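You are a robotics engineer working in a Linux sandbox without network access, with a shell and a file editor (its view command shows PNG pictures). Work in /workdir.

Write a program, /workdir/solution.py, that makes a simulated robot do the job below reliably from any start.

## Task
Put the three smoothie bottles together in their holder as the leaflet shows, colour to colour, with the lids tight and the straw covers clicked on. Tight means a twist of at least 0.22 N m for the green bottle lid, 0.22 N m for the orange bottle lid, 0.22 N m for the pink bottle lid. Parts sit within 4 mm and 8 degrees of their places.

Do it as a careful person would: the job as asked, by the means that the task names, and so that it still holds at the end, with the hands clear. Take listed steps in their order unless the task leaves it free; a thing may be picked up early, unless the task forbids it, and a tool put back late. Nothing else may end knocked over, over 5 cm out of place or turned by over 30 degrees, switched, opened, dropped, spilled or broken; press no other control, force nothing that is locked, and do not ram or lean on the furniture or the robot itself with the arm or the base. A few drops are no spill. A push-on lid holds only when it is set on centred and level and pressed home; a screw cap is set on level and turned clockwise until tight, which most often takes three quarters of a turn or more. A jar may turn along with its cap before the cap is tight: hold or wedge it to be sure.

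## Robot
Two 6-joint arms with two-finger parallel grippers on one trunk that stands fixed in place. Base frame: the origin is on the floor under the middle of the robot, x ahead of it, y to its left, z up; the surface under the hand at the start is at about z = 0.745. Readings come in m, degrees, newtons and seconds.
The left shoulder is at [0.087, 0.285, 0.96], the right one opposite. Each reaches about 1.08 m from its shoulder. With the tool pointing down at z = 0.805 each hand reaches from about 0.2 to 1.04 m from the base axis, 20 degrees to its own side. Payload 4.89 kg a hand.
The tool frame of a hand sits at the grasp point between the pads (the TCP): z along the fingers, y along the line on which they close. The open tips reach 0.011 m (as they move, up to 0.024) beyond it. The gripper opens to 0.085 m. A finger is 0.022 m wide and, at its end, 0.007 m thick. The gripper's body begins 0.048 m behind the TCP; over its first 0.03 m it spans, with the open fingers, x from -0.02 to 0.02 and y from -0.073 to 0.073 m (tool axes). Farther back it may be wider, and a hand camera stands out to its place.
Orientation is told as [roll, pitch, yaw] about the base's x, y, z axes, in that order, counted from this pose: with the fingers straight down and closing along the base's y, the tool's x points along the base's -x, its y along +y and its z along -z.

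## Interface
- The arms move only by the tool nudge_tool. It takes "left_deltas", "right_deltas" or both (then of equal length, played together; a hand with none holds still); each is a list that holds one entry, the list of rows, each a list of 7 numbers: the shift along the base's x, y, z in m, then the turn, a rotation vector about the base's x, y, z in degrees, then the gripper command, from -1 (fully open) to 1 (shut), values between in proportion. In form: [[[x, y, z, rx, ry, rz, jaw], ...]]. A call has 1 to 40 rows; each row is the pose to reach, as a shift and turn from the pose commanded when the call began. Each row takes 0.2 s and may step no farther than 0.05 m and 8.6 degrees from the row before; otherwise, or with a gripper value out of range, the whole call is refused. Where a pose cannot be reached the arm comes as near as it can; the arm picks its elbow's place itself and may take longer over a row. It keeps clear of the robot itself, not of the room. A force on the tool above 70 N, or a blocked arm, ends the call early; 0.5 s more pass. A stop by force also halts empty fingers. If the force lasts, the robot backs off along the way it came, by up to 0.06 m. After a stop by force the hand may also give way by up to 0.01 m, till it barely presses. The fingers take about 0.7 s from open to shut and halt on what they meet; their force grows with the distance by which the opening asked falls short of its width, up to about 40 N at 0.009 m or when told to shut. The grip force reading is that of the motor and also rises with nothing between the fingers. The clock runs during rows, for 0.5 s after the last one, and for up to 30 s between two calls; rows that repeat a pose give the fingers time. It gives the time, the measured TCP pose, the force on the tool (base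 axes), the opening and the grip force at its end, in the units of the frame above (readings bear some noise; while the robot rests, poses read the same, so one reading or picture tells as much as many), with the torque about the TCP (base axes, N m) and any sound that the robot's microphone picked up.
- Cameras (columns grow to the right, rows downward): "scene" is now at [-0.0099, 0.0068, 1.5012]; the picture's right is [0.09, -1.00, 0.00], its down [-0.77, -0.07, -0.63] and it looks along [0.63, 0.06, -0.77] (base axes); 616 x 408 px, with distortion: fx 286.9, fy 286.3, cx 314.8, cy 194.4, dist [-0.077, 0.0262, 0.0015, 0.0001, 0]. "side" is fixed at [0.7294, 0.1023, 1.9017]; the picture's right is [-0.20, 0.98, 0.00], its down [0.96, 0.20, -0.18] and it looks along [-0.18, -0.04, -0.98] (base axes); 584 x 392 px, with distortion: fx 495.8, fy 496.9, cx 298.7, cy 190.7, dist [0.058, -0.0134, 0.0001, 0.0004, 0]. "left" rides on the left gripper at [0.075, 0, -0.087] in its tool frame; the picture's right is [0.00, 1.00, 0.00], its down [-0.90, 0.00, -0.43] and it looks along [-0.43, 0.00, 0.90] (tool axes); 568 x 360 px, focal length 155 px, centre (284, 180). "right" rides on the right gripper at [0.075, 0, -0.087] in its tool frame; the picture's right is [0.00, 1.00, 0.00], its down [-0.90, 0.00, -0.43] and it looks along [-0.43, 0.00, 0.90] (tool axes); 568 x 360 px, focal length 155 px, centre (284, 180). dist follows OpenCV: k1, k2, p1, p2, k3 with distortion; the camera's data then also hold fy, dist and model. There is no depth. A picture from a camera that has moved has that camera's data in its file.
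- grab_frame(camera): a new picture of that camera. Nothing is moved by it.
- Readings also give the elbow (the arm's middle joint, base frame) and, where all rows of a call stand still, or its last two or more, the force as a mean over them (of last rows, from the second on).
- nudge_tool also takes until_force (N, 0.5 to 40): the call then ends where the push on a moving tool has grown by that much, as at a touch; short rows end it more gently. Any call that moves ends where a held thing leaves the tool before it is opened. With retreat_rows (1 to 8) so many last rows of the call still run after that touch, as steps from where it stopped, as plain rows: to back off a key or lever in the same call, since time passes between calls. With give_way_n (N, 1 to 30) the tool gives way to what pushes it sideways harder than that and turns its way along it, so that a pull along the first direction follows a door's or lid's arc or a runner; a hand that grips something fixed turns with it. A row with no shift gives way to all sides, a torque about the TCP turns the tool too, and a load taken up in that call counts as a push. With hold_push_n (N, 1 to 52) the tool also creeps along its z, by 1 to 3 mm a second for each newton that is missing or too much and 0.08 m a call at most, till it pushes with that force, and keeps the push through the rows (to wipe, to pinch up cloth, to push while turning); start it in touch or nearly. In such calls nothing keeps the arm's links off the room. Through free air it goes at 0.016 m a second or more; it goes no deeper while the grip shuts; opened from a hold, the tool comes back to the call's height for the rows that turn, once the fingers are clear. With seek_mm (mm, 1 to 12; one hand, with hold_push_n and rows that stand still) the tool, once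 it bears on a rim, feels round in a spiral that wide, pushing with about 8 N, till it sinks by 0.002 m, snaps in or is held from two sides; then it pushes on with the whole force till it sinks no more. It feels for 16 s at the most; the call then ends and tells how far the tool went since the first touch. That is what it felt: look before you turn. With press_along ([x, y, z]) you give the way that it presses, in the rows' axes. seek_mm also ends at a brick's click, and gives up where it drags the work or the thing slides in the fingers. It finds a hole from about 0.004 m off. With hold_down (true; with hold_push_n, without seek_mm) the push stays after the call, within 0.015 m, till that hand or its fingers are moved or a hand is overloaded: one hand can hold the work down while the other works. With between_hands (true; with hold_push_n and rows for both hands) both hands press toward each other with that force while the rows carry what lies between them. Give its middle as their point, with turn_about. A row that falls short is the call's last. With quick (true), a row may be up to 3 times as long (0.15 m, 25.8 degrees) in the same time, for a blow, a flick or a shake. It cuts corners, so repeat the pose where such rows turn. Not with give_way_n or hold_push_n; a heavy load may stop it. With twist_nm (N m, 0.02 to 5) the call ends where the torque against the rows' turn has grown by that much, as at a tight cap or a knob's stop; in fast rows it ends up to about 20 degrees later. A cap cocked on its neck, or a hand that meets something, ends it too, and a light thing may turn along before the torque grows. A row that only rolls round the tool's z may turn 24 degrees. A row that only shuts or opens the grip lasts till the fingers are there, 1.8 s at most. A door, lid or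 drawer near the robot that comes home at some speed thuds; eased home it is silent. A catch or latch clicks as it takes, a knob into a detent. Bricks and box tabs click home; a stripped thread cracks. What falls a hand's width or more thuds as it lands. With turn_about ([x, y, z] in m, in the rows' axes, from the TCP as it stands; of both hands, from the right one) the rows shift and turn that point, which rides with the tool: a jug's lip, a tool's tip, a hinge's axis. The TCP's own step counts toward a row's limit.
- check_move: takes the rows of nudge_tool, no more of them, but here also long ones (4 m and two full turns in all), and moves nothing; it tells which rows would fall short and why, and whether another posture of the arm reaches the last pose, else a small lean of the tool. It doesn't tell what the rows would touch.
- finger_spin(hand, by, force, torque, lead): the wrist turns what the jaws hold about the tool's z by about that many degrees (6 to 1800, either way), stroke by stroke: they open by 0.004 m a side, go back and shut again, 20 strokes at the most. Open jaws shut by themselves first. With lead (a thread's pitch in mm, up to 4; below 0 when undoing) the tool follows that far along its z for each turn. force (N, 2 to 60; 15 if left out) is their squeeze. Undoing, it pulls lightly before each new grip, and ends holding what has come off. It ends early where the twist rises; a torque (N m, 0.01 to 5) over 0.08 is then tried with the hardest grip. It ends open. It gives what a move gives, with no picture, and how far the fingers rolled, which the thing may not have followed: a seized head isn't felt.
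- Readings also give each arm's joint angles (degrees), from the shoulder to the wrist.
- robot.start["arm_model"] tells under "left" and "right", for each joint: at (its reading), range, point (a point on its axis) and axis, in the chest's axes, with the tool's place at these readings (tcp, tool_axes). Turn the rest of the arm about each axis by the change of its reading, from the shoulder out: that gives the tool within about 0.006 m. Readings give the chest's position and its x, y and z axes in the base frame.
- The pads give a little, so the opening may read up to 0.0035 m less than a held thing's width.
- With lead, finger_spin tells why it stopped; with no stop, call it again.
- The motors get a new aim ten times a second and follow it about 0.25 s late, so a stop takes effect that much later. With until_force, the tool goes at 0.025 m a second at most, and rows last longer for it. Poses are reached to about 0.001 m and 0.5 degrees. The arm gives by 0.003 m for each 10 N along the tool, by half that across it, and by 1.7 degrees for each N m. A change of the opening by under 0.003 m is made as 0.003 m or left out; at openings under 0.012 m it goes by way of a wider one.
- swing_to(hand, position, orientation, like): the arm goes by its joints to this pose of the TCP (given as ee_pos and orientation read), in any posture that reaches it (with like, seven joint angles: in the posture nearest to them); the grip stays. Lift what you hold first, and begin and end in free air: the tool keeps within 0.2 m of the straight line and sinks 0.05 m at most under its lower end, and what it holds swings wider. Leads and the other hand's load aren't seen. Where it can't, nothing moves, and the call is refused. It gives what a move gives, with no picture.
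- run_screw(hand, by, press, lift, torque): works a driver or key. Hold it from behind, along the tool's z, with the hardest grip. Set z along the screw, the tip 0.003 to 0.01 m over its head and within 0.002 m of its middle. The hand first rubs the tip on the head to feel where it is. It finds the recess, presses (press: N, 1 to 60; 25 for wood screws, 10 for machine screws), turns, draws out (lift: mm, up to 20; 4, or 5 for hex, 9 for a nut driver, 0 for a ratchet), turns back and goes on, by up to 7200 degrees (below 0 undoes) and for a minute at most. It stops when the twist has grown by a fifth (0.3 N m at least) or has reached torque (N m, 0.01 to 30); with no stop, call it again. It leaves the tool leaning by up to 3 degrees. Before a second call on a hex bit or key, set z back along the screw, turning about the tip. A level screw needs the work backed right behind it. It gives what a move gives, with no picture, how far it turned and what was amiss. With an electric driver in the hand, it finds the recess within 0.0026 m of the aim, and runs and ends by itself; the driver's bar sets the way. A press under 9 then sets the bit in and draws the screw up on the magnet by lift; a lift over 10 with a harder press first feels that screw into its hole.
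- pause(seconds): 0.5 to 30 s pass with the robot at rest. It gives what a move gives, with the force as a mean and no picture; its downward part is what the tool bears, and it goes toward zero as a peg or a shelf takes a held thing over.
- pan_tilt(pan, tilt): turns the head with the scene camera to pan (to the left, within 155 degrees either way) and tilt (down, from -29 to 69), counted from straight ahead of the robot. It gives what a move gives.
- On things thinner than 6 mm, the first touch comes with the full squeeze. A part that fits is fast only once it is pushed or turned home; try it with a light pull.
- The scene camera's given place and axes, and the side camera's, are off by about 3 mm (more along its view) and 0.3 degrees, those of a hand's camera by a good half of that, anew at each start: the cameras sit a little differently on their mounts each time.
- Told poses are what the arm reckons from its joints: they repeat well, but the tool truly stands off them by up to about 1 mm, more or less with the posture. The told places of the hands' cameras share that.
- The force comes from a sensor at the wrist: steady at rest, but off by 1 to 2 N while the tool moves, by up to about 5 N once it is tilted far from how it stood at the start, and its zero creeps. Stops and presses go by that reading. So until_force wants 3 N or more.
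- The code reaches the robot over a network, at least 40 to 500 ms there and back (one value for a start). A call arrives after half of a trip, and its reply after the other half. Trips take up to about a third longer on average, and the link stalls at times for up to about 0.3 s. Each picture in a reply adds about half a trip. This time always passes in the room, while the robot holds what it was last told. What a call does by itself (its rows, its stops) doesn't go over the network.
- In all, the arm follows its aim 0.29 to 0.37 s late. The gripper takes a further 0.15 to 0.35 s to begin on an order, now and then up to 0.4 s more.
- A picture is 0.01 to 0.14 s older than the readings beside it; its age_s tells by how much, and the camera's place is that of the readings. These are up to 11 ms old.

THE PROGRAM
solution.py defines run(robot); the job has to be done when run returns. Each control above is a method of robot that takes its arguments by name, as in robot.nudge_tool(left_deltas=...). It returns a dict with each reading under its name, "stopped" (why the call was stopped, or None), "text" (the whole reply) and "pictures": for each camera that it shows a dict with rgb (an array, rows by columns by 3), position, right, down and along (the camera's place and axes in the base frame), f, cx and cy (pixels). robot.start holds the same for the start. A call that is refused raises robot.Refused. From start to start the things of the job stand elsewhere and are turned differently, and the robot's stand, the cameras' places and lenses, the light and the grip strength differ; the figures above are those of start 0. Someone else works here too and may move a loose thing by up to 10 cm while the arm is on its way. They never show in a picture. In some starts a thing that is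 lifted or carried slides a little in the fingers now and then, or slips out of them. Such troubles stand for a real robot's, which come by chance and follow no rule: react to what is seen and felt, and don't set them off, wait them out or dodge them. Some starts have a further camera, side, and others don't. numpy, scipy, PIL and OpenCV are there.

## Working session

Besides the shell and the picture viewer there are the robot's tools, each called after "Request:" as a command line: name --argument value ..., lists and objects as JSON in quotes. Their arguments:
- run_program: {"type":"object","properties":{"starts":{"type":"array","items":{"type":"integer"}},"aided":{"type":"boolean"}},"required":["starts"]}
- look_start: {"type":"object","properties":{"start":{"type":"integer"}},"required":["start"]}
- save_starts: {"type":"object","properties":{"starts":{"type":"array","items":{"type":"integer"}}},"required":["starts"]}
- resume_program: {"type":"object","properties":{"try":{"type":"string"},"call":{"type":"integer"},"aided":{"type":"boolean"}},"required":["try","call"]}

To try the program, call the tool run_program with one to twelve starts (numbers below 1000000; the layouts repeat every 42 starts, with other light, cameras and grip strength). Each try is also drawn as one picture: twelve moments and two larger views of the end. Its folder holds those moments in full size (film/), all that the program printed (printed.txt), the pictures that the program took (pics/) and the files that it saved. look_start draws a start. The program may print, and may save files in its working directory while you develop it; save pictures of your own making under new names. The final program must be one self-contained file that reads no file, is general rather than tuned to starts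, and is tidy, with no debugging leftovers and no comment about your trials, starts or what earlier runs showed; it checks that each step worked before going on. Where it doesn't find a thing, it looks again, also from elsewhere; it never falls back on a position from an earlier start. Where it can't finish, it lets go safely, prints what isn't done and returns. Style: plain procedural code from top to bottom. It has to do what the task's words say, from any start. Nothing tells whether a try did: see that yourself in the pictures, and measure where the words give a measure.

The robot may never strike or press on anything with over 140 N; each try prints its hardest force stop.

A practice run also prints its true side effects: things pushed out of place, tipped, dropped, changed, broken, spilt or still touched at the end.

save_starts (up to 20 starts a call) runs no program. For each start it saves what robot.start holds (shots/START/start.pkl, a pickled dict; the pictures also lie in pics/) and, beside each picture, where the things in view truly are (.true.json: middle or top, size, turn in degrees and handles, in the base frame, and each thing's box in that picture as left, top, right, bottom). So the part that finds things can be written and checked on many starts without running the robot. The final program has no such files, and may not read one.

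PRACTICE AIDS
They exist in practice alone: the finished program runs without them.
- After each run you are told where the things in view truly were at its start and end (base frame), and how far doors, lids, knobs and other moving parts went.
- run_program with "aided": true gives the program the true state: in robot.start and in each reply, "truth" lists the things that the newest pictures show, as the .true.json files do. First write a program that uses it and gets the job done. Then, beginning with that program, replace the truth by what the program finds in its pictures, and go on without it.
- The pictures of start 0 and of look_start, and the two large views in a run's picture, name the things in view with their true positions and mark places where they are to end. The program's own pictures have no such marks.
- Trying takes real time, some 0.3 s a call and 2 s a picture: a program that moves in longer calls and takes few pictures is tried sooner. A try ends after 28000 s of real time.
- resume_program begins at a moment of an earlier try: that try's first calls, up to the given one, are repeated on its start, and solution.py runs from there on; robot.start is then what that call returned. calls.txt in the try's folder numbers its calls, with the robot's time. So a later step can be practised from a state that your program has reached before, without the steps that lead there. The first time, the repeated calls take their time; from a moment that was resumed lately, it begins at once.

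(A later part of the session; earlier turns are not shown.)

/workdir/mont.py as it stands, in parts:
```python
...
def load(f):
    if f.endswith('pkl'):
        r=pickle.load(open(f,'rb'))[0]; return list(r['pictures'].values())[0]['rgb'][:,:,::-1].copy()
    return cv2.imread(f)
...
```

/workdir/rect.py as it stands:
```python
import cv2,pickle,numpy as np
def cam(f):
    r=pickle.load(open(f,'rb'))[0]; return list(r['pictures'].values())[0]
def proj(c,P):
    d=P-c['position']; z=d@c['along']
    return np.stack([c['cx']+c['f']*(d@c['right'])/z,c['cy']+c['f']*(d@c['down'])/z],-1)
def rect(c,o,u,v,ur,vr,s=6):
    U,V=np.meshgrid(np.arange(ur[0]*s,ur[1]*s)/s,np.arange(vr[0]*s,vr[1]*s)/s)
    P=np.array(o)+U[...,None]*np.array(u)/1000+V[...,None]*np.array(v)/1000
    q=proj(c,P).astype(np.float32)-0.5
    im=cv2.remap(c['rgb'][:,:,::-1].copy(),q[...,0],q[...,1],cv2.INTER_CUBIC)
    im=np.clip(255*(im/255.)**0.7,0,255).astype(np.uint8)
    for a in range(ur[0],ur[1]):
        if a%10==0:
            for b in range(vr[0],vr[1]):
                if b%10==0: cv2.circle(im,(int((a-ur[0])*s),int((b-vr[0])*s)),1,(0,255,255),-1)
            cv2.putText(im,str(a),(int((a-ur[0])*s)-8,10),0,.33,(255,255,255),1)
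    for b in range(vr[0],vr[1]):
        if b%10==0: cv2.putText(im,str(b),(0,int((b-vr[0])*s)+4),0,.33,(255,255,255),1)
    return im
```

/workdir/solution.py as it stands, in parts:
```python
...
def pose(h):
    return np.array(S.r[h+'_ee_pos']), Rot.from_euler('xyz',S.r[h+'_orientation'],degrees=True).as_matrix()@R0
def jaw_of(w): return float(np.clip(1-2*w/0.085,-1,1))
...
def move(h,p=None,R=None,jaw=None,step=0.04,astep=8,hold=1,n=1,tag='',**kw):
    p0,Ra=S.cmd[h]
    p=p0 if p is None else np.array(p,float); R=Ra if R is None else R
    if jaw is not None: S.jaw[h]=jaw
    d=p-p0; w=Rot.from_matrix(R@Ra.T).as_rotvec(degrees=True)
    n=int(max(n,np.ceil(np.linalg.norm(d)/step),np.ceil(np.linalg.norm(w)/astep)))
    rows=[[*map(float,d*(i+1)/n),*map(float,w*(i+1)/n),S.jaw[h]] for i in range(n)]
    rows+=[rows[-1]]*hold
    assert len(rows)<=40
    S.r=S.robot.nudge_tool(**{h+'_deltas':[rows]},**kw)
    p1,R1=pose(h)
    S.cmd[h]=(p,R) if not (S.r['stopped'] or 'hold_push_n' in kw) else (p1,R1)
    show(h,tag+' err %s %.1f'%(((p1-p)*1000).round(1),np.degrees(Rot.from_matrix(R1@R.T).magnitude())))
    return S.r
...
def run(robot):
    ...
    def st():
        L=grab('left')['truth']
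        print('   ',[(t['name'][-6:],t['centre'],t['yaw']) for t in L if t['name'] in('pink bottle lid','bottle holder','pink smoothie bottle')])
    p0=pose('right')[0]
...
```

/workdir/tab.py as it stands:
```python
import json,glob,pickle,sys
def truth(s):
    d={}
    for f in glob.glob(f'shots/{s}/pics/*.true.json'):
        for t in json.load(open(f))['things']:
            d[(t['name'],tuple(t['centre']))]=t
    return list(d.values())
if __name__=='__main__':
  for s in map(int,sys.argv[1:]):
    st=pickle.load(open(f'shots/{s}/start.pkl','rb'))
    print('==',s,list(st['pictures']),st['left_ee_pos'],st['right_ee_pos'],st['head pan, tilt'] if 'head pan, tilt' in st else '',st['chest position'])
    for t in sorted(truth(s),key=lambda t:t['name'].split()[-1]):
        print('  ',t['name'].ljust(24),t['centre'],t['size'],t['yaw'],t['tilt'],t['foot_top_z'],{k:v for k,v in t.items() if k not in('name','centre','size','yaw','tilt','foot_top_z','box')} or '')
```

```bash
cd /workdir; head -24 runs/008_start5/printed.txt | cut -c1-230
```

```text
turn right [0.4603, -0.1147, 0.9127] [0.1, 0.2, -149.9] F [-0.8, 0.0, 5.3] T [-0.11, 0.09, 0.03] op 0.052 43.6 t 96.2 
    [('bottle', [0.46, -0.115, 0.824], -2.0), ('le lid', [0.461, -0.115, 0.896], 120.0), ('holder', [0.461, -0.03, 0.784], -90.0)]
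 err [0.  0.1 0.1] 0.0 right [0.4603, -0.1146, 0.9128] [0.1, 0.2, -149.9] F [0.2, 0.7, 0.1] T [-0.07, 0.02, 0.0] op 0.052 43.7 t 98.2 
 err [0. 0. 0.] 0.0 right [0.4603, -0.1146, 0.9128] [0.1, 0.2, -149.9] F [0.3, 0.7, 0.0] T [-0.11, 0.03, 0.01] op 0.0616 0.1 t 99.9 
back right [0.4601, -0.1144, 0.9127] [0.4, 0.0, 89.9] F [0.0, 0.3, 0.1] T [-0.05, -0.03, 0.02] op 0.0616 0.1 t 103.1 
 err [ 0.5 -0.8  0.2] 0.1 right [0.4606, -0.1152, 0.9129] [0.3, 0.0, 90.0] F [0.4, 0.1, 2.5] T [-0.02, 0.06, 0.0] op 0.0516 43.5 t 105.6 
turn right [0.4609, -0.1147, 0.91] [0.5, 0.3, -149.7] F [0.7, 0.6, 7.0] T [-0.12, -0.02, 0.02] op 0.0516 43.7 t 109.7 
    [('bottle', [0.461, -0.115, 0.824], -3.0), ('le lid', [0.461, -0.115, 0.893], -120.0), ('holder', [0.461, -0.03, 0.784], -90.0)]
 err [-0.1  0.   0.1] 0.1 right [0.4608, -0.1147, 0.9101] [0.5, 0.3, -149.8] F [0.6, 0.8, 2.4] T [-0.11, -0.04, 0.0] op 0.0516 43.8 t 111.8 
 err [ 0.2  0.1 -1. ] 0.5 right [0.461, -0.1146, 0.9091] [0.2, -0.1, -149.8] F [-0.2, 0.4, -0.5] T [-0.07, -0.02, 0.02] op 0.0624 0.1 t 113.4 
back right [0.4609, -0.1148, 0.9092] [0.5, 0.0, 90.1] F [-0.3, 0.6, 0.1] T [-0.08, -0.06, 0.01] op 0.0624 0.1 t 116.4 
 err [-0.3  0.1  0.3] 0.5 right [0.4606, -0.1147, 0.9095] [0.0, 0.0, 90.1] F [-0.3, 0.2, 0.3] T [-0.03, -0.08, 0.02] op 0.0516 43.2 t 118.9 
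turn right [0.4611, -0.1146, 0.9092] [0.1, 0.0, 80.2] F [-2.8, -1.1, 19.6] T [-0.12, 0.19, 0.03] op 0.0516 44.0 t 120.3 
turn right [0.4617, -0.1141, 0.9092] [0.2, 0.0, 70.2] F [-3.4, -0.8, 19.4] T [-0.03, -0.05, 0.06] op 0.0516 43.4 t 121.8 
turn right [0.4614, -0.115, 0.9088] [0.1, -0.3, 60.0] F [-1.3, 0.1, 19.2] T [-0.09, -0.1, 0.02] op 0.0516 43.0 t 123.2 
    [('bottle', [0.461, -0.115, 0.824], -4.0), ('le lid', [0.461, -0.115, 0.893], -150.0), ('holder', [0.461, -0.03, 0.784], -90.0)]
turn right [0.4614, -0.1149, 0.9086] [0.1, -0.3, 50.2] F [-1.2, -0.6, 18.9] T [-0.03, -0.12, 0.05] op 0.0516 43.6 t 125.1 
turn right [0.4616, -0.1146, 0.9085] [0.0, -0.1, 40.2] F [-1.4, -1.2, 19.1] T [-0.05, -0.07, 0.04] op 0.0516 43.8 t 126.6 
turn right [0.4616, -0.115, 0.9084] [0.2, -0.2, 30.2] F [-1.1, -0.1, 18.8] T [-0.05, -0.09, 0.04] op 0.0516 43.7 t 128.0 
    [('bottle', [0.461, -0.115, 0.824], -4.0), ('le lid', [0.462, -0.115, 0.892], -180.0), ('holder', [0.461, -0.03, 0.784], -90.0)]
turn right [0.4615, -0.1148, 0.9083] [0.1, -0.3, 20.7] F [-1.5, -1.8, 18.9] T [-0.19, -0.08, 0.23] op 0.0516 43.3 t 129.9 
turn right [0.4613, -0.1147, 0.9082] [0.0, -0.1, 11.9] F [-0.8, -2.4, 21.1] T [-0.22, 0.02, 0.94] op 0.0516 44.2 t 131.3 
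turn right [0.4618, -0.1146, 0.9057] [0.3, -0.2, 1.1] F [-0.1, -1.7, 15.8] T [-0.14, 0.01, 0.59] op 0.052 43.9 t 132.7 
    [('bottle', [0.461, -0.115, 0.824], -6.0), ('le lid', [0.461, -0.115, 0.892], 162.0), ('holder', [0.461, -0.03, 0.784], -90.0)]
```

```bash
cd /workdir
cat > col.py <<'E'
from tab import *
from rect import proj
import numpy as np,cv2
pl=np.full((900,1500,3),255,np.uint8)
def put(uv,c,r=1):
    for u,v in uv: cv2.circle(pl,(int(500+v*330),int(520-u*400)),r,c,-1)
refs=[];D=[]
for s in range(44):
    st=pickle.load(open(f'shots/{s}/start.pkl','rb')); T=truth(s)
    H=np.mean([t['centre'] for t in T if 'steel' in t['name']],0)-[.145,0,0]
    for t in T:
        if t['name'] in('cork board','bottle leaflet') and s<12: print(s,H.round(3),t)
    for h in('left','right'):
        c=st['pictures'][h]; im=cv2.GaussianBlur(c['rgb'].astype(np.float32),(0,0),.7)
        L=np.log(im+8); F=np.dstack([L[...,0]-L[...,1],L[...,1]-L[...,2]])
        m=(F[...,0]>.1)&(F[...,1]>.15)&(im[...,0]>70); m[210:]=0
        def at(P):
            q=np.round(proj(c,np.array(P,float).reshape(-1,3))-.5).astype(int); q=q[(q[:,0]>=0)&(q[:,0]<568)&(q[:,1]>=0)&(q[:,1]<205)]
            return q
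        g=np.random.rand(3000,3)*[.35,1.1,0]+[H[0]-.1,H[1]-.5,.75]; q=at(g)
        ref=np.median(F[q[:,1],q[:,0]],0); refs.append(ref); F=F-ref
        bg=np.ones((360,568),bool)
        for t in json.load(open(f'shots/{s}/pics/000_{h}.true.json'))['things']:
            b=t['box']
            if t['name']!='cork board': bg[max(0,b[1]-3):b[3]+3,max(0,b[0]-3):b[2]+3]=0
        q=at(g*[1,1,1]); q=q[bg[q[:,1],q[:,0]]][:150]; put(F[q[:,1],q[:,0]],(60,90,120))
        for t in T:
            n=t['name']; p=np.array(t['centre']); a=np.arange(0,6.28,.8); ring=np.stack([np.cos(a),np.sin(a),0*a],1)
            col={'green':(0,180,0),'orange':(0,140,255),'pink':(200,60,255)}.get(n.split()[0])
            if 'cover' in n: P=p+ring*.006
            elif 'lid' in n: P=p+ring*.018
            elif 'insert' in n and t['tilt']==0: P=p+ring*.018+[0,0,.014]; col=(255,200,0)
            elif 'holder' in n: P=p+[[0,.042,.023],[0,-.042,.023],[.033,0,.023]]; col=(150,0,0)
            elif 'smoothie' in n and t['tilt']==90: P=p+ring*.003+[0,0,0]; continue
            else: continue
            q=at(P); D.append((col,F[q[:,1],q[:,0]]))
for col,f in D: put(f,col,2)
for v in np.arange(-1.5,3,.25): cv2.putText(pl,'%.2f'%v,(int(500+v*330)-15,890),0,.4,(0,0,0)); cv2.line(pl,(int(500+v*330),0),(int(500+v*330),880),(200,200,200))
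for u in np.arange(-1,1.3,.25): cv2.putText(pl,'%.2f'%u,(0,int(520-u*400)),0,.4,(0,0,0)); cv2.line(pl,(30,int(520-u*400)),(1500,int(520-u*400)),(200,200,200))
cv2.imwrite('v/a.png',pl[150:,:1100]); print(np.percentile(refs,[0,10,50,90,100],axis=0))
E
python3 col.py
```

```text
Traceback (most recent call last):
  File "/workdir/col.py", line 24, in <module>
    b=t['box']
      ~^^^^^^^
KeyError: 'box'
```

View /workdir/v/a.png

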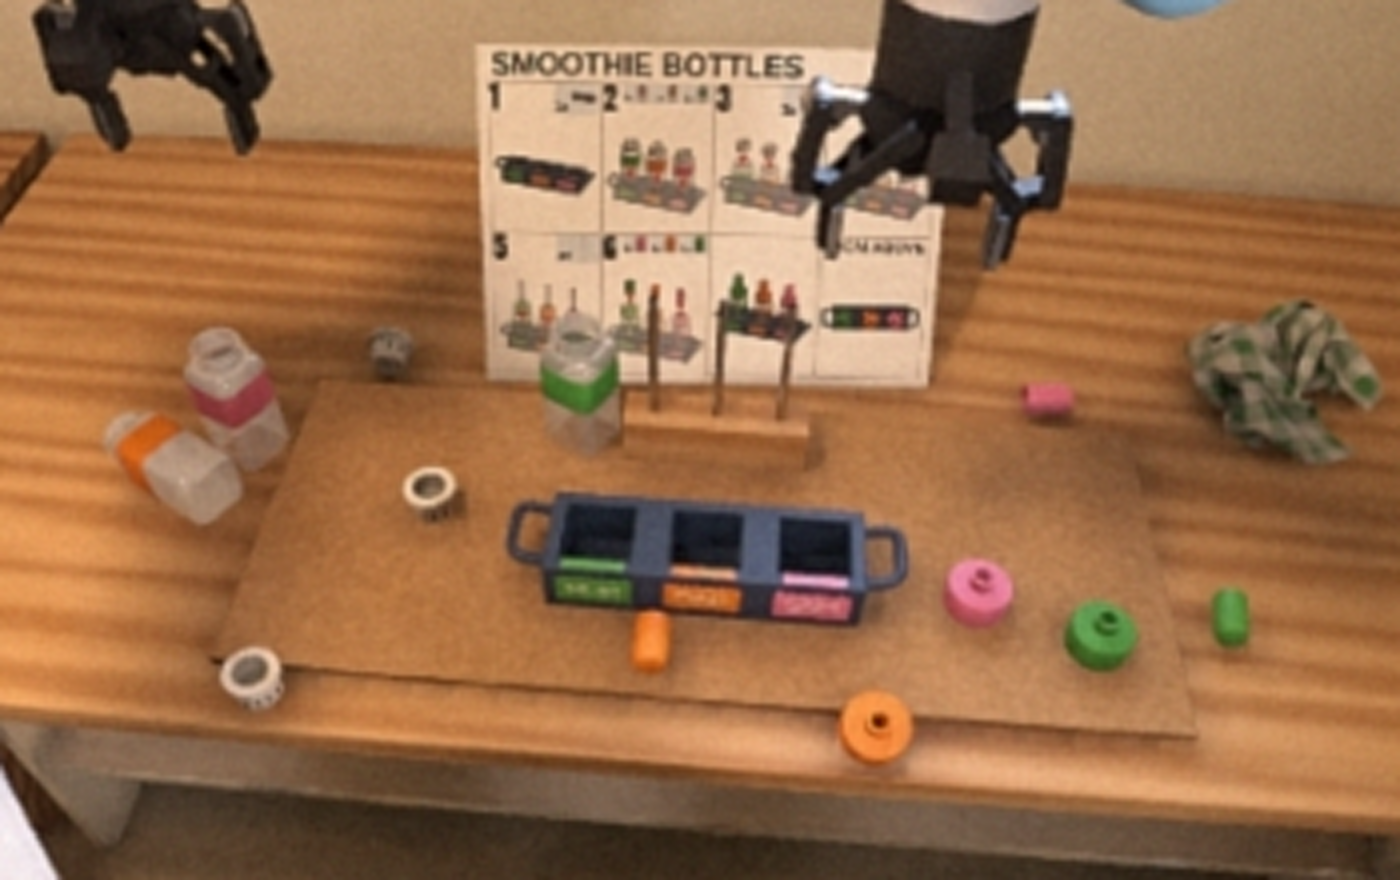

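```bash
cd /workdir; sed -i "s/b=t\['box'\]/b=t.get('box',[0,0,0,0])/" col.py; python3 col.py | cut -c1-230 && mv v/a.png v/col.png
```

```text
3 [0.411 0.07  0.841] {'name': 'bottle leaflet', 'centre': [0.74, 0.17, 0.878], 'size': [0.42, 0.193, 0.265], 'yaw': -89.0, 'tilt': 0, 'foot_top_z': [0.745, 1.01], 'box': [12, 186, 270, 336]}
8 [0.461 0.07  0.841] {'name': 'bottle leaflet', 'centre': [0.825, 0.065, 0.878], 'size': [0.42, 0.193, 0.265], 'yaw': -94.0, 'tilt': 0, 'foot_top_z': [0.745, 1.01], 'box': [21, 211, 248, 349]}
9 [0.461 0.02  0.841] {'name': 'bottle leaflet', 'centre': [0.827, 0.05, 0.878], 'size': [0.42, 0.193, 0.265], 'yaw': -96.0, 'tilt': 0, 'foot_top_z': [0.745, 1.01], 'box': [145, 195, 298, 316]}
10 [0.411 0.02  0.841] {'name': 'bottle leaflet', 'centre': [0.756, 0.023, 0.878], 'size': [0.42, 0.193, 0.265], 'yaw': -86.0, 'tilt': 0, 'foot_top_z': [0.745, 1.01], 'box': [0, 142, 210, 271]}
11 [ 0.461 -0.03   0.841] {'name': 'cork board', 'centre': [0.506, -0.03, 0.773], 'size': [0.76, 0.32, 0.057], 'yaw': -90.0, 'tilt': 0, 'foot_top_z': [0.745, 0.802], 'box': [0, 63, 331, 192]}
[[0.16238236 0.19641018]
 [0.24671745 0.29683764]
 [0.31583166 0.38279378]
 [0.37574599 0.47218692]
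 [0.41550684 0.50151634]]
```

View /workdir/v/col.png

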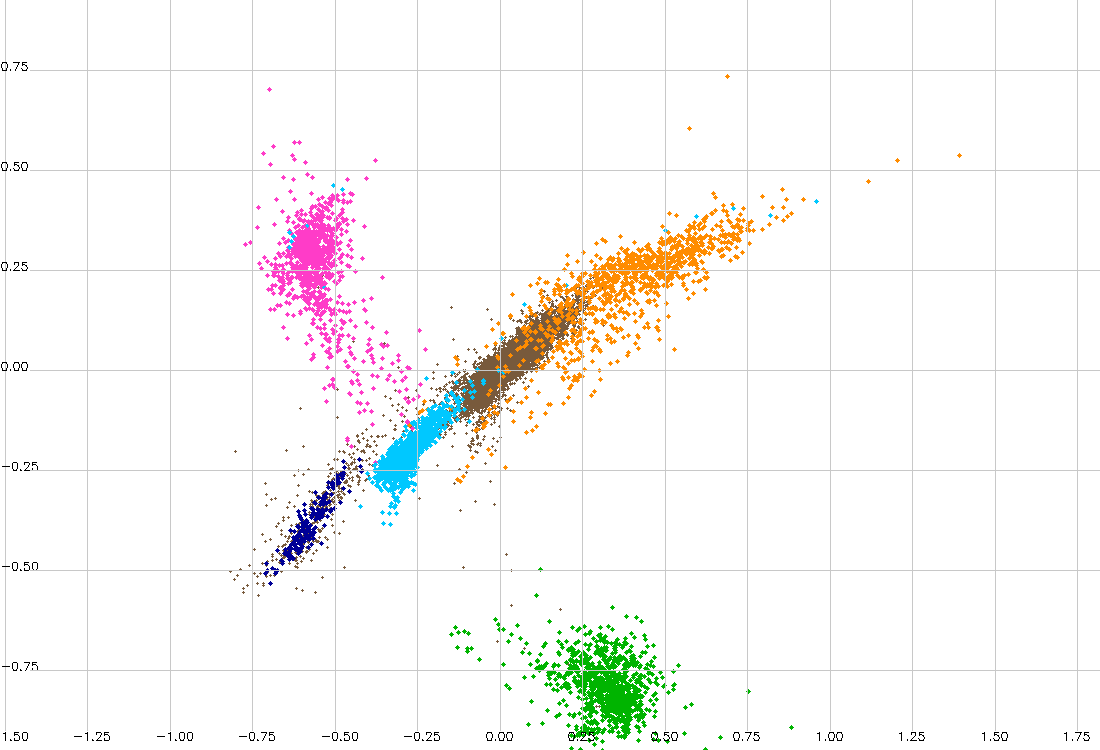

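```bash
cd /workdir; mkdir -p src
cat > src/a_head.py <<'E'
"""Put three smoothie bottles together in their holder, in the leaflet's order.

Bottles, strainers, lids, straws, covers. Each part is found with the hand cameras
by fitting its shape to several pictures, is stood up first if it lies, and is then
taken from above and fitted. Every step is checked by touch and by sight.
Lengths are in metres and angles in degrees, unless a comment says otherwise.
"""
from types import SimpleNamespace as Record

import cv2
import numpy as np
from scipy import ndimage
from scipy.spatial.transform import Rotation

HANDS = ("left", "right")
COLOURS = ("green", "orange", "pink")
UP = np.array([0.0, 0.0, 1.0])
TOOL_DOWN = np.diag([-1.0, 1.0, -1.0])
FULL_OPEN = 0.085
TABLE_Z = 0.745

# Each kind of thing as rounded boxes about its middle, in mm:
# middle x, y, z, half size x, y, z, and the radius of the upright edges.
SOLIDS = {
    "bottle": [(0, 0, -12, 27, 27, 50, 8), (0, 0, 50, 22, 22, 12, 22)],
    "strainer": [(0, 0, -4, 17, 17, 11, 17), (0, 0, 11, 21, 21, 4, 21)],
    "lid": [(0, 0, -5.75, 26, 26, 12.25, 26), (0, 0, 12, 9, 9, 6, 9)],
    "straw": [(0, 0, 0, 4, 4, 84, 4)],
    "cover": [(0, 0, 0, 13.5, 13.5, 22, 13.5)],
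    "holder": [(0, 0, 0, 39, 124, 25, 0), (0, 0, 20, 31, 160, 8, 15)],
    "stand": [(0, 0, 0, 21, 83, 22.5, 0)],
    "board": [(0, 0, 0, 160, 380, 6, 0)],
    "sheet": [(0, 0, 0, 2, 210, 141, 0)],
    "mount": [(0, 0, 0, 150, 560, 30, 0)],
}
HEIGHT = {"bottle": 0.124, "strainer": 0.030, "lid": 0.036, "straw": 0.168, "cover": 0.044}
WIDTH = {"bottle": 0.054, "strainer": 0.042, "lid": 0.052, "straw": 0.008, "cover": 0.027}

# The arms: first pivot, link lengths and the wrist's offset from the arm's plane.
PIVOT = {"left": np.array([0.06, 0.42, 0.96]), "right": np.array([0.06, -0.42, 0.96])}
SIDE = {"left": 1, "right": -1}
UPPER_ARM, FOREARM, WRIST_OFFSET, WRIST_LINK, TOOL_LENGTH = 0.425, 0.392, 0.134, 0.100, 0.242

state = Record()


class Setback(Exception):
    """A step did not work out."""


# ---------------------------------------------------------------- geometry

def unit(v):
    return v / np.maximum(np.linalg.norm(v, axis=-1, keepdims=True), 1e-12)


def turn(axis, angle):
    return Rotation.from_rotvec(np.asarray(axis, float) * angle, degrees=True).as_matrix()


def turn_vector(R):
    return Rotation.from_matrix(R).as_rotvec(degrees=True)


def angle_between(a, b):
    return float(np.degrees(np.arctan2(np.linalg.norm(np.cross(a, b)), a @ b)))


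def level(angle):
    """The level direction with this heading."""
    return np.array([np.cos(np.radians(angle)), np.sin(np.radians(angle)), 0.0])


def heading(v):
    return float(np.degrees(np.arctan2(v[1], v[0])))


def frame(z, y):
    """Axes with the given z and with y as near as can be to the given one."""
    z = unit(z)
    x = unit(np.cross(y, z))
    return np.column_stack([x, np.cross(z, x), z])


def tool_down(yaw):
    return turn(UP, yaw) @ TOOL_DOWN


def at_height(p, z):
    return np.array([p[0], p[1], z])


def thing(kind, p, R=None, colour=None, boxes=None):
    boxes = np.array(SOLIDS[kind]) / 1000 if boxes is None else np.array(boxes, float)
    return Record(kind=kind, colour=colour, p=np.array(p, float), boxes=boxes,
                  R=np.eye(3) if R is None else R, fitted=False)


def moved(t, p, R):
    return Record(**{**vars(t), "p": p, "R": R})


def tilt(t):
    return angle_between(t.R[:, 2], UP)


def distance_to(t, points):
    """Signed distance of points from the surface of a thing."""
    local = (points - t.p) @ t.R
    nearest = np.inf
    for box in t.boxes:
        q = np.abs(local - box[:3]) - box[3:6]
        x, y, z = q[..., 0] + box[6], q[..., 1] + box[6], q[..., 2]
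        r = np.hypot(np.maximum(x, 0), np.maximum(y, 0)) + np.minimum(np.maximum(x, y), 0) - box[6]
        d = np.hypot(np.maximum(r, 0), np.maximum(z, 0)) + np.minimum(np.maximum(r, z), 0)
        nearest = np.minimum(nearest, d)
    return nearest


def surface_points(t):
    """Points on the upright faces of a part, in its own axes."""
    points = []
    for box in t.boxes:
        ring = cross_section(box[3], box[6], 16)
        for z in np.linspace(-box[5], box[5], int(box[5] / 0.006) + 2):
            points.append(np.column_stack([ring, np.full(len(ring), z)]) + box[:3])
    return np.concatenate(points)


def cross_section(half, corner, count):
    """Points round a square with rounded corners, which is a circle if corner equals half."""
    a = np.arange(count) * 2 * np.pi / count
    ray = np.column_stack([np.cos(a), np.sin(a)])
    big, small = np.abs(ray).max(1), np.abs(ray).min(1)
    flat = half - corner
    along = flat * (big + small)
    on_corner = along + np.sqrt(np.maximum(along ** 2 - 2 * flat ** 2 + corner ** 2, 0))
    return ray * np.where(half * small / big <= flat, half / big, on_corner)[:, None]


def lowest_z(t):
    return float((surface_points(t) @ t.R[2]).min() + t.p[2])


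def highest_z(t):
    return float((surface_points(t) @ t.R[2]).max() + t.p[2])


E
cat > src/b_arm.py <<'E'
# ---------------------------------------------------------------- the arms and the room round them

def tip_reach(opening):
    """How far the finger tips stand beyond the TCP."""
    return np.sqrt(0.057 ** 2 - (opening / 2 - 0.004) ** 2) - 0.033


def block(xs, ys, zs, radius):
    return np.array([(x, y, z, radius) for x in xs for y in ys for z in zs])


def chain(a, b, count, radius):
    """Spheres from a to b; both may hold many points."""
    s = np.linspace(0, 1, count)[:, None]
    middles = np.asarray(a)[..., None, :] * (1 - s) + np.asarray(b)[..., None, :] * s
    return np.concatenate([middles, np.full(middles.shape[:-1] + (1,), radius)], -1)


def hand_spheres(opening):
    """The gripper with its camera as spheres (x, y, z, radius) in the tool frame."""
    h, tip = opening / 2, tip_reach(opening)
    finger = [block((-0.011, 0, 0.011), (h, h + 0.007), (tip, tip - 0.007), 0),
              block((-0.011, 0, 0.011), (h, h + 0.012), tip - np.array([0.015, 0.025, 0.036]), 0)]
    for x in (-0.006, 0.006):
        finger.append(chain((x, h + 0.018, tip - 0.050), (x, 0.056, tip - 0.100), 5, 0.013))
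        finger.append(chain((x, h + 0.011, tip - 0.050), (x, 0.020, -0.085), 4, 0.011))
    finger = np.concatenate(finger)
    return np.concatenate([
        finger, finger * (1, -1, 1, 1),
        block((-0.010, 0.010), (-0.014, 0, 0.014), (-0.059,), 0.011),
        chain((0, 0, -0.105), (0, 0, -0.205), 6, 0.040),
        block((0.055, 0.070, 0.084), (-0.012, 0.012), (-0.087, -0.108), 0.015),
        block((-0.043,), (-0.012, 0.012), (-0.085, -0.100, -0.116), 0.015)])


def wrist_axes(hand, p, z):
    """The wrist's middle, the arm's forward and sideways directions, and the wrist link's."""
    wrist = p - TOOL_LENGTH * z
    d = wrist - PIVOT[hand]
    span = np.maximum(np.hypot(d[..., 0], d[..., 1]), WRIST_OFFSET)
    a = np.arctan2(d[..., 1], d[..., 0]) + SIDE[hand] * np.arcsin(WRIST_OFFSET / span)
    ahead = np.stack([np.cos(a), np.sin(a), 0 * a], -1)
    across = np.cross(UP, ahead)
    return wrist, ahead, across, unit(np.cross(z, across))


def wrist_roll(hand, p, R):
    """The last joint's angle, counted clockwise as seen from behind the tool."""
    link = wrist_axes(hand, p, R[..., 2])[3]
    return np.degrees(np.arctan2((link * R[..., 1]).sum(-1), -(link * R[..., 0]).sum(-1)))


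def rolled_frame(hand, p, z, roll):
    """The tool's axes for a given direction of the fingers and angle of the last joint."""
    link = wrist_axes(hand, p, z)[3]
    a = np.radians(roll)[..., None]
    x = -(link * np.cos(a) + np.cross(z, link) * np.sin(a))
    return np.stack([x, np.cross(z, x), z], -1)


def arm_spheres(hand, p, R):
    """The arm's links as spheres for each tool pose, and whether the arm reaches it easily."""
    wrist, ahead, across, link = wrist_axes(hand, p, R[..., 2])
    knuckle = wrist - WRIST_LINK * link
    d = knuckle - PIVOT[hand]
    out, rise = (d * ahead).sum(-1), d[..., 2]
    cosine = (out ** 2 + rise ** 2 - UPPER_ARM ** 2 - FOREARM ** 2) / (2 * UPPER_ARM * FOREARM)
    bend = np.arccos(np.clip(cosine, -1, 1))
    lean = np.arctan2(out, rise) - np.arctan2(FOREARM * np.sin(bend), UPPER_ARM + FOREARM * np.cos(bend))
    elbow = PIVOT[hand] + UPPER_ARM * (np.sin(lean)[..., None] * ahead + np.cos(lean)[..., None] * UP)
    forearm_end = knuckle + SIDE[hand] * 0.127 * across
    flex = np.degrees(lean + bend + np.arctan2(link[..., 2], (link * ahead).sum(-1)))
    easy = ((bend > np.radians(20)) & (bend < np.radians(152)) & (flex > -20) & (flex < 250)
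            & (out > 0.08) & (np.abs((R[..., 2] * across).sum(-1)) < 0.9)
            & (np.abs(wrist_roll(hand, p, R)) < 171))
    spheres = np.concatenate([
        chain(wrist, wrist - 0.02 * R[..., 2], 2, 0.055),
        chain(wrist, knuckle - 0.02 * link, 4, 0.055),
        chain(knuckle, forearm_end + SIDE[hand] * 0.02 * across, 4, 0.055),
        chain(forearm_end, elbow, 7, 0.058)], -2)
    return spheres, easy


def clearance(hand, path, opening, load=None, skip=()):
    """The least gap between the room and the arm with its load, along a path of tool poses."""
    p, R = path
    links, easy = arm_spheres(hand, p, R)
    if not easy.all():
        return -1.0
    own = hand_spheres(opening)
    if load is not None:
        points = surface_points(load) @ load.R.T + load.p
        own = np.concatenate([own, np.column_stack([points, np.zeros(len(points))])])
    middles = np.concatenate([(own[:, :3] @ R.swapaxes(1, 2) + p[:, None]).reshape(-1, 3),
                              links[..., :3].reshape(-1, 3)])
    radii = np.concatenate([np.tile(own[:, 3], len(p)), links[..., 3].ravel()])
    gap = min(0.05, (middles[:, 2] - radii).min() - TABLE_Z)
    for t in state.things:
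        if gap < -0.002:
            return gap
        if any(t is other for other in skip):
            continue
        extent = np.abs(t.R) @ (np.abs(t.boxes[:, :3]) + t.boxes[:, 3:6]).max(0) + gap
        near = middles[:, 2] - radii < t.p[2] + extent[2]
        for axis in (0, 1):
            near &= np.abs(middles[:, axis] - t.p[axis]) - radii < extent[axis]
        if near.any():
            gap = min(gap, (distance_to(t, middles[near]) - radii[near]).min())
    other = other_hand(hand)
    q, Q = state.aim[other]
    idle = np.concatenate([arm_spheres(other, q, Q)[0], chain(q, q - 0.2 * Q[:, 2], 4, 0.1)])
    big = radii > 0.012
    between = np.linalg.norm(middles[big, None] - idle[:, :3], axis=-1) - radii[big, None] - idle[:, 3]
    return min(gap, between.min() - 0.02)


def single(p, R):
    return p[None], R[None]


def stretch(hand, start, end, step=0.04):
    """Tool poses along a straight line, in steps that one row may take; the start is left out."""
    (p0, R0), (p1, R1) = start, end
    roll0, roll1 = wrist_roll(hand, p0, R0), wrist_roll(hand, p1, R1)
    count = max(1, int(np.ceil(np.linalg.norm(p1 - p0) / step)))
    while True:
        s = np.linspace(0, 1, count + 1)[:, None]
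        p = p0 + s * (p1 - p0)
        R = rolled_frame(hand, p, unit(R0[:, 2] + s * (R1[:, 2] - R0[:, 2])), roll0 + s[:, 0] * (roll1 - roll0))
        widest = np.linalg.norm(turn_vector(R[1:] @ R[:-1].swapaxes(1, 2)), axis=1).max()
        if widest <= 8.0 or count > 200:
            return p[1:], R[1:]
        count = max(count + 1, int(count * widest / 8.0))


def through(hand, poses, step=0.04):
    """The path through several poses, dwelling on each so that no corner is cut."""
    ps, Rs = [], []
    for start, end in zip(poses, poses[1:]):
        if np.linalg.norm(end[0] - start[0]) > 1e-6 or not np.allclose(end[1], start[1]):
            p, R = stretch(hand, start, end, step)
            ps += [p, p[-1:]]
            Rs += [R, R[-1:]]
    return (np.concatenate(ps), np.concatenate(Rs)) if ps else single(*poses[-1])


def route(hand, start, end, opening, load=None, skip=()):
    """Poses that lead from start to end clear of everything: straight, or else up and over."""
    ends = [clearance(hand, single(*pose), opening, load, skip) for pose in (start, end)]
    if ends[1] < 0:
        return None

    def clear(a, b, wanted):
        return clearance(hand, stretch(hand, a, b, 0.015), opening, load, skip) >= wanted

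    if np.linalg.norm(end[0] - start[0]) < 0.25 and clear(start, end, 0.018):
        return [start, end]
    low = max(start[0][2], end[0][2])
    middle = np.array([0.45, (start[0][1] + end[0][1]) / 2, 0])
    for detour in (False, True):
        for z in np.arange(low, max(low, 1.16) + 0.03, 0.025):
            above = [(at_height(p, z), R) for p, R in (start, end)]
            if detour:
                roll = (wrist_roll(hand, *start) + wrist_roll(hand, *end)) / 2
                above.insert(1, (at_height(middle, z), rolled_frame(hand, middle, -UP, roll)))
            if (all(clear(a, b, 0.018) for a, b in zip(above, above[1:]))
                    and (z == start[0][2] or ends[0] == -1 or clear(start, above[0], min(ends[0], 0.006) - 0.003))
                    and clear(above[-1], end, min(ends[1], 0.006) - 0.003)):
                return [start, *above, end]
    return None


# ---------------------------------------------------------------- moving

def other_hand(hand):
    return HANDS[1 - HANDS.index(hand)]


def reading(hand, name):
    return state.reply[f"{hand}_{name}"]


def tool_pose(hand):
    R = Rotation.from_euler("xyz", reading(hand, "orientation"), degrees=True).as_matrix()
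    return np.array(reading(hand, "ee_pos")), R @ TOOL_DOWN


def send(hand, rows, **options):
    """One call of nudge_tool; rows hold the shift and the turn. Tells whether it was stopped."""
    jaw = float(np.clip(1 - 2 * state.jaw[hand] / FULL_OPEN, -1, 1))
    rows = [[*map(float, row), jaw] for row in rows]
    state.reply = state.robot.nudge_tool(**{f"{hand}_deltas": [rows]}, **options)
    return bool(state.reply["stopped"])


def follow(hand, path, **options):
    """Run along a path of tool poses. Tells whether the arm was stopped on the way."""
    p, R = path
    while len(p):
        p0, R0 = state.aim[hand]
        turns = turn_vector(R @ R0.T)
        steps = np.linalg.norm(np.diff(turns, axis=0), axis=1)
        count = min(40, 1 + int(np.argmax(np.append(steps > 8.5, True))))
        stopped = send(hand, np.column_stack([p - p0, turns])[:count], **options)
        q, Q = tool_pose(hand)
        miss, twist = q - p[count - 1], turn_vector(Q @ R[count - 1].T)
        if stopped or "hold_push_n" in options:
            state.aim[hand] = q, Q
            return stopped
        if np.linalg.norm(miss) > 0.004 or np.linalg.norm(twist) > 3:
            state.aim[hand] = q, Q
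            raise Setback(f"the {hand} arm fell short of a pose")
        state.aim[hand] = p[count - 1] + 0.3 * miss, turn(twist, 0.3) @ R[count - 1]
        p, R = p[count:], R[count:]
    return False


def go_straight(hand, p, R=None, step=0.04, **options):
    end = p, state.aim[hand][1] if R is None else R
    return follow(hand, through(hand, [state.aim[hand], end], step), **options)


def travel(hand, p, R, skip=()):
    """Go to a pose through free air, with whatever the hand holds."""
    load = state.load[hand]
    opening = state.jaw[hand] if load is None else WIDTH[load.kind]
    poses = route(hand, state.aim[hand], (p, R), max(opening, reading(hand, "opening")), load, skip)
    if poses is None:
        raise Setback(f"the {hand} arm has no free way")
    if follow(hand, through(hand, poses)):
        raise Setback(f"the {hand} arm was stopped on its way")


def set_jaws(hand, opening):
    state.jaw[hand] = opening
    send(hand, [np.zeros(6)])


def park(hand):
    """Take an arm out of the other's way."""
    spot = np.array([0.42, SIDE[hand] * 0.60, 1.10])
    if np.linalg.norm(state.aim[hand][0] - spot) > 0.02:
        roll = np.clip(wrist_roll(hand, *state.aim[hand]), -90, 90)
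        travel(hand, spot, rolled_frame(hand, spot, -UP, roll))


def wake(robot):
    state.robot, state.reply = robot, robot.start
    state.aim = {hand: tool_pose(hand) for hand in HANDS}
    state.jaw = {hand: FULL_OPEN for hand in HANDS}
    state.load = {hand: None for hand in HANDS}
    state.things = [thing("mount", (0.02, 0, 0.78))]


E
cat > t_ik.py <<'E'
exec(open('src/a_head.py').read()+open('src/b_arm.py').read())
import pickle,glob
for f in sorted(glob.glob('runs/005_start0/*.pkl'))[:12:2]+glob.glob('runs/007_start5/side0.pkl'):
    state.reply=pickle.load(open(f,'rb'))[1]
    for h in HANDS:
        p,R=tool_pose(h); s,e=arm_spheres(h,p,R); r=wrist_roll(h,p,R)
        print(h,e,round(float(r),1),reading(h,'joint angles')[6],s[-1,:3].round(3),reading(h,'elbow'),np.abs(rolled_frame(h,p,R[:,2],r)-R).max().round(4))
E
python3 t_ik.py
```

```text
left True 14.4 -14.4 [0.229 0.464 1.348] [0.2311, 0.4571, 1.3477] 0.0
right True -14.0 -14.0 [ 0.072 -0.423  1.385] [0.0741, -0.4161, 1.385] 0.0
left True -12.2 12.3 [0.28  0.372 1.321] [0.278, 0.365, 1.3211] 0.0
right True -14.0 -14.0 [ 0.072 -0.423  1.385] [0.0741, -0.4161, 1.385] 0.0
left True 11.0 -11.0 [0.17  0.442 1.37 ] [0.1708, 0.435, 1.3699] 0.0
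right False -175.4 -175.3 [ 0.213 -0.457  1.355] [0.2142, -0.4508, 1.3548] 0.0
left True -3.3 3.3 [0.254 0.409 1.338] [0.254, 0.4021, 1.3379] 0.0
right True -13.9 -14.0 [ 0.073 -0.423  1.385] [0.0741, -0.4161, 1.385] 0.0
left True 94.3 -94.3 [0.364 0.442 1.257] [0.364, 0.435, 1.2571] 0.0
right True -14.0 -14.0 [ 0.073 -0.423  1.385] [0.0741, -0.4161, 1.385] 0.0
left True 11.0 -11.0 [0.17  0.442 1.37 ] [0.1708, 0.435, 1.3699] 0.0
right True 18.2 18.2 [ 0.294 -0.324  1.301] [0.292, -0.3169, 1.3011] 0.0
left True 57.4 -57.4 [0.267 0.356 1.326] [0.2651, 0.3489, 1.3259] 0.0
right True -6.9 -6.9 [-0.073 -0.404  1.363] [-0.0721, -0.3969, 1.363] 0.0
```

```bash
cd /workdir; ls; wc -l src/*
```

```text
base0.py
col.py
mont.py
pics
rect.py
runs
shots
solution.py
src
start0
t_ik.py
tab.py
v
  148 src/a_head.py
  254 src/b_arm.py
  402 total
```

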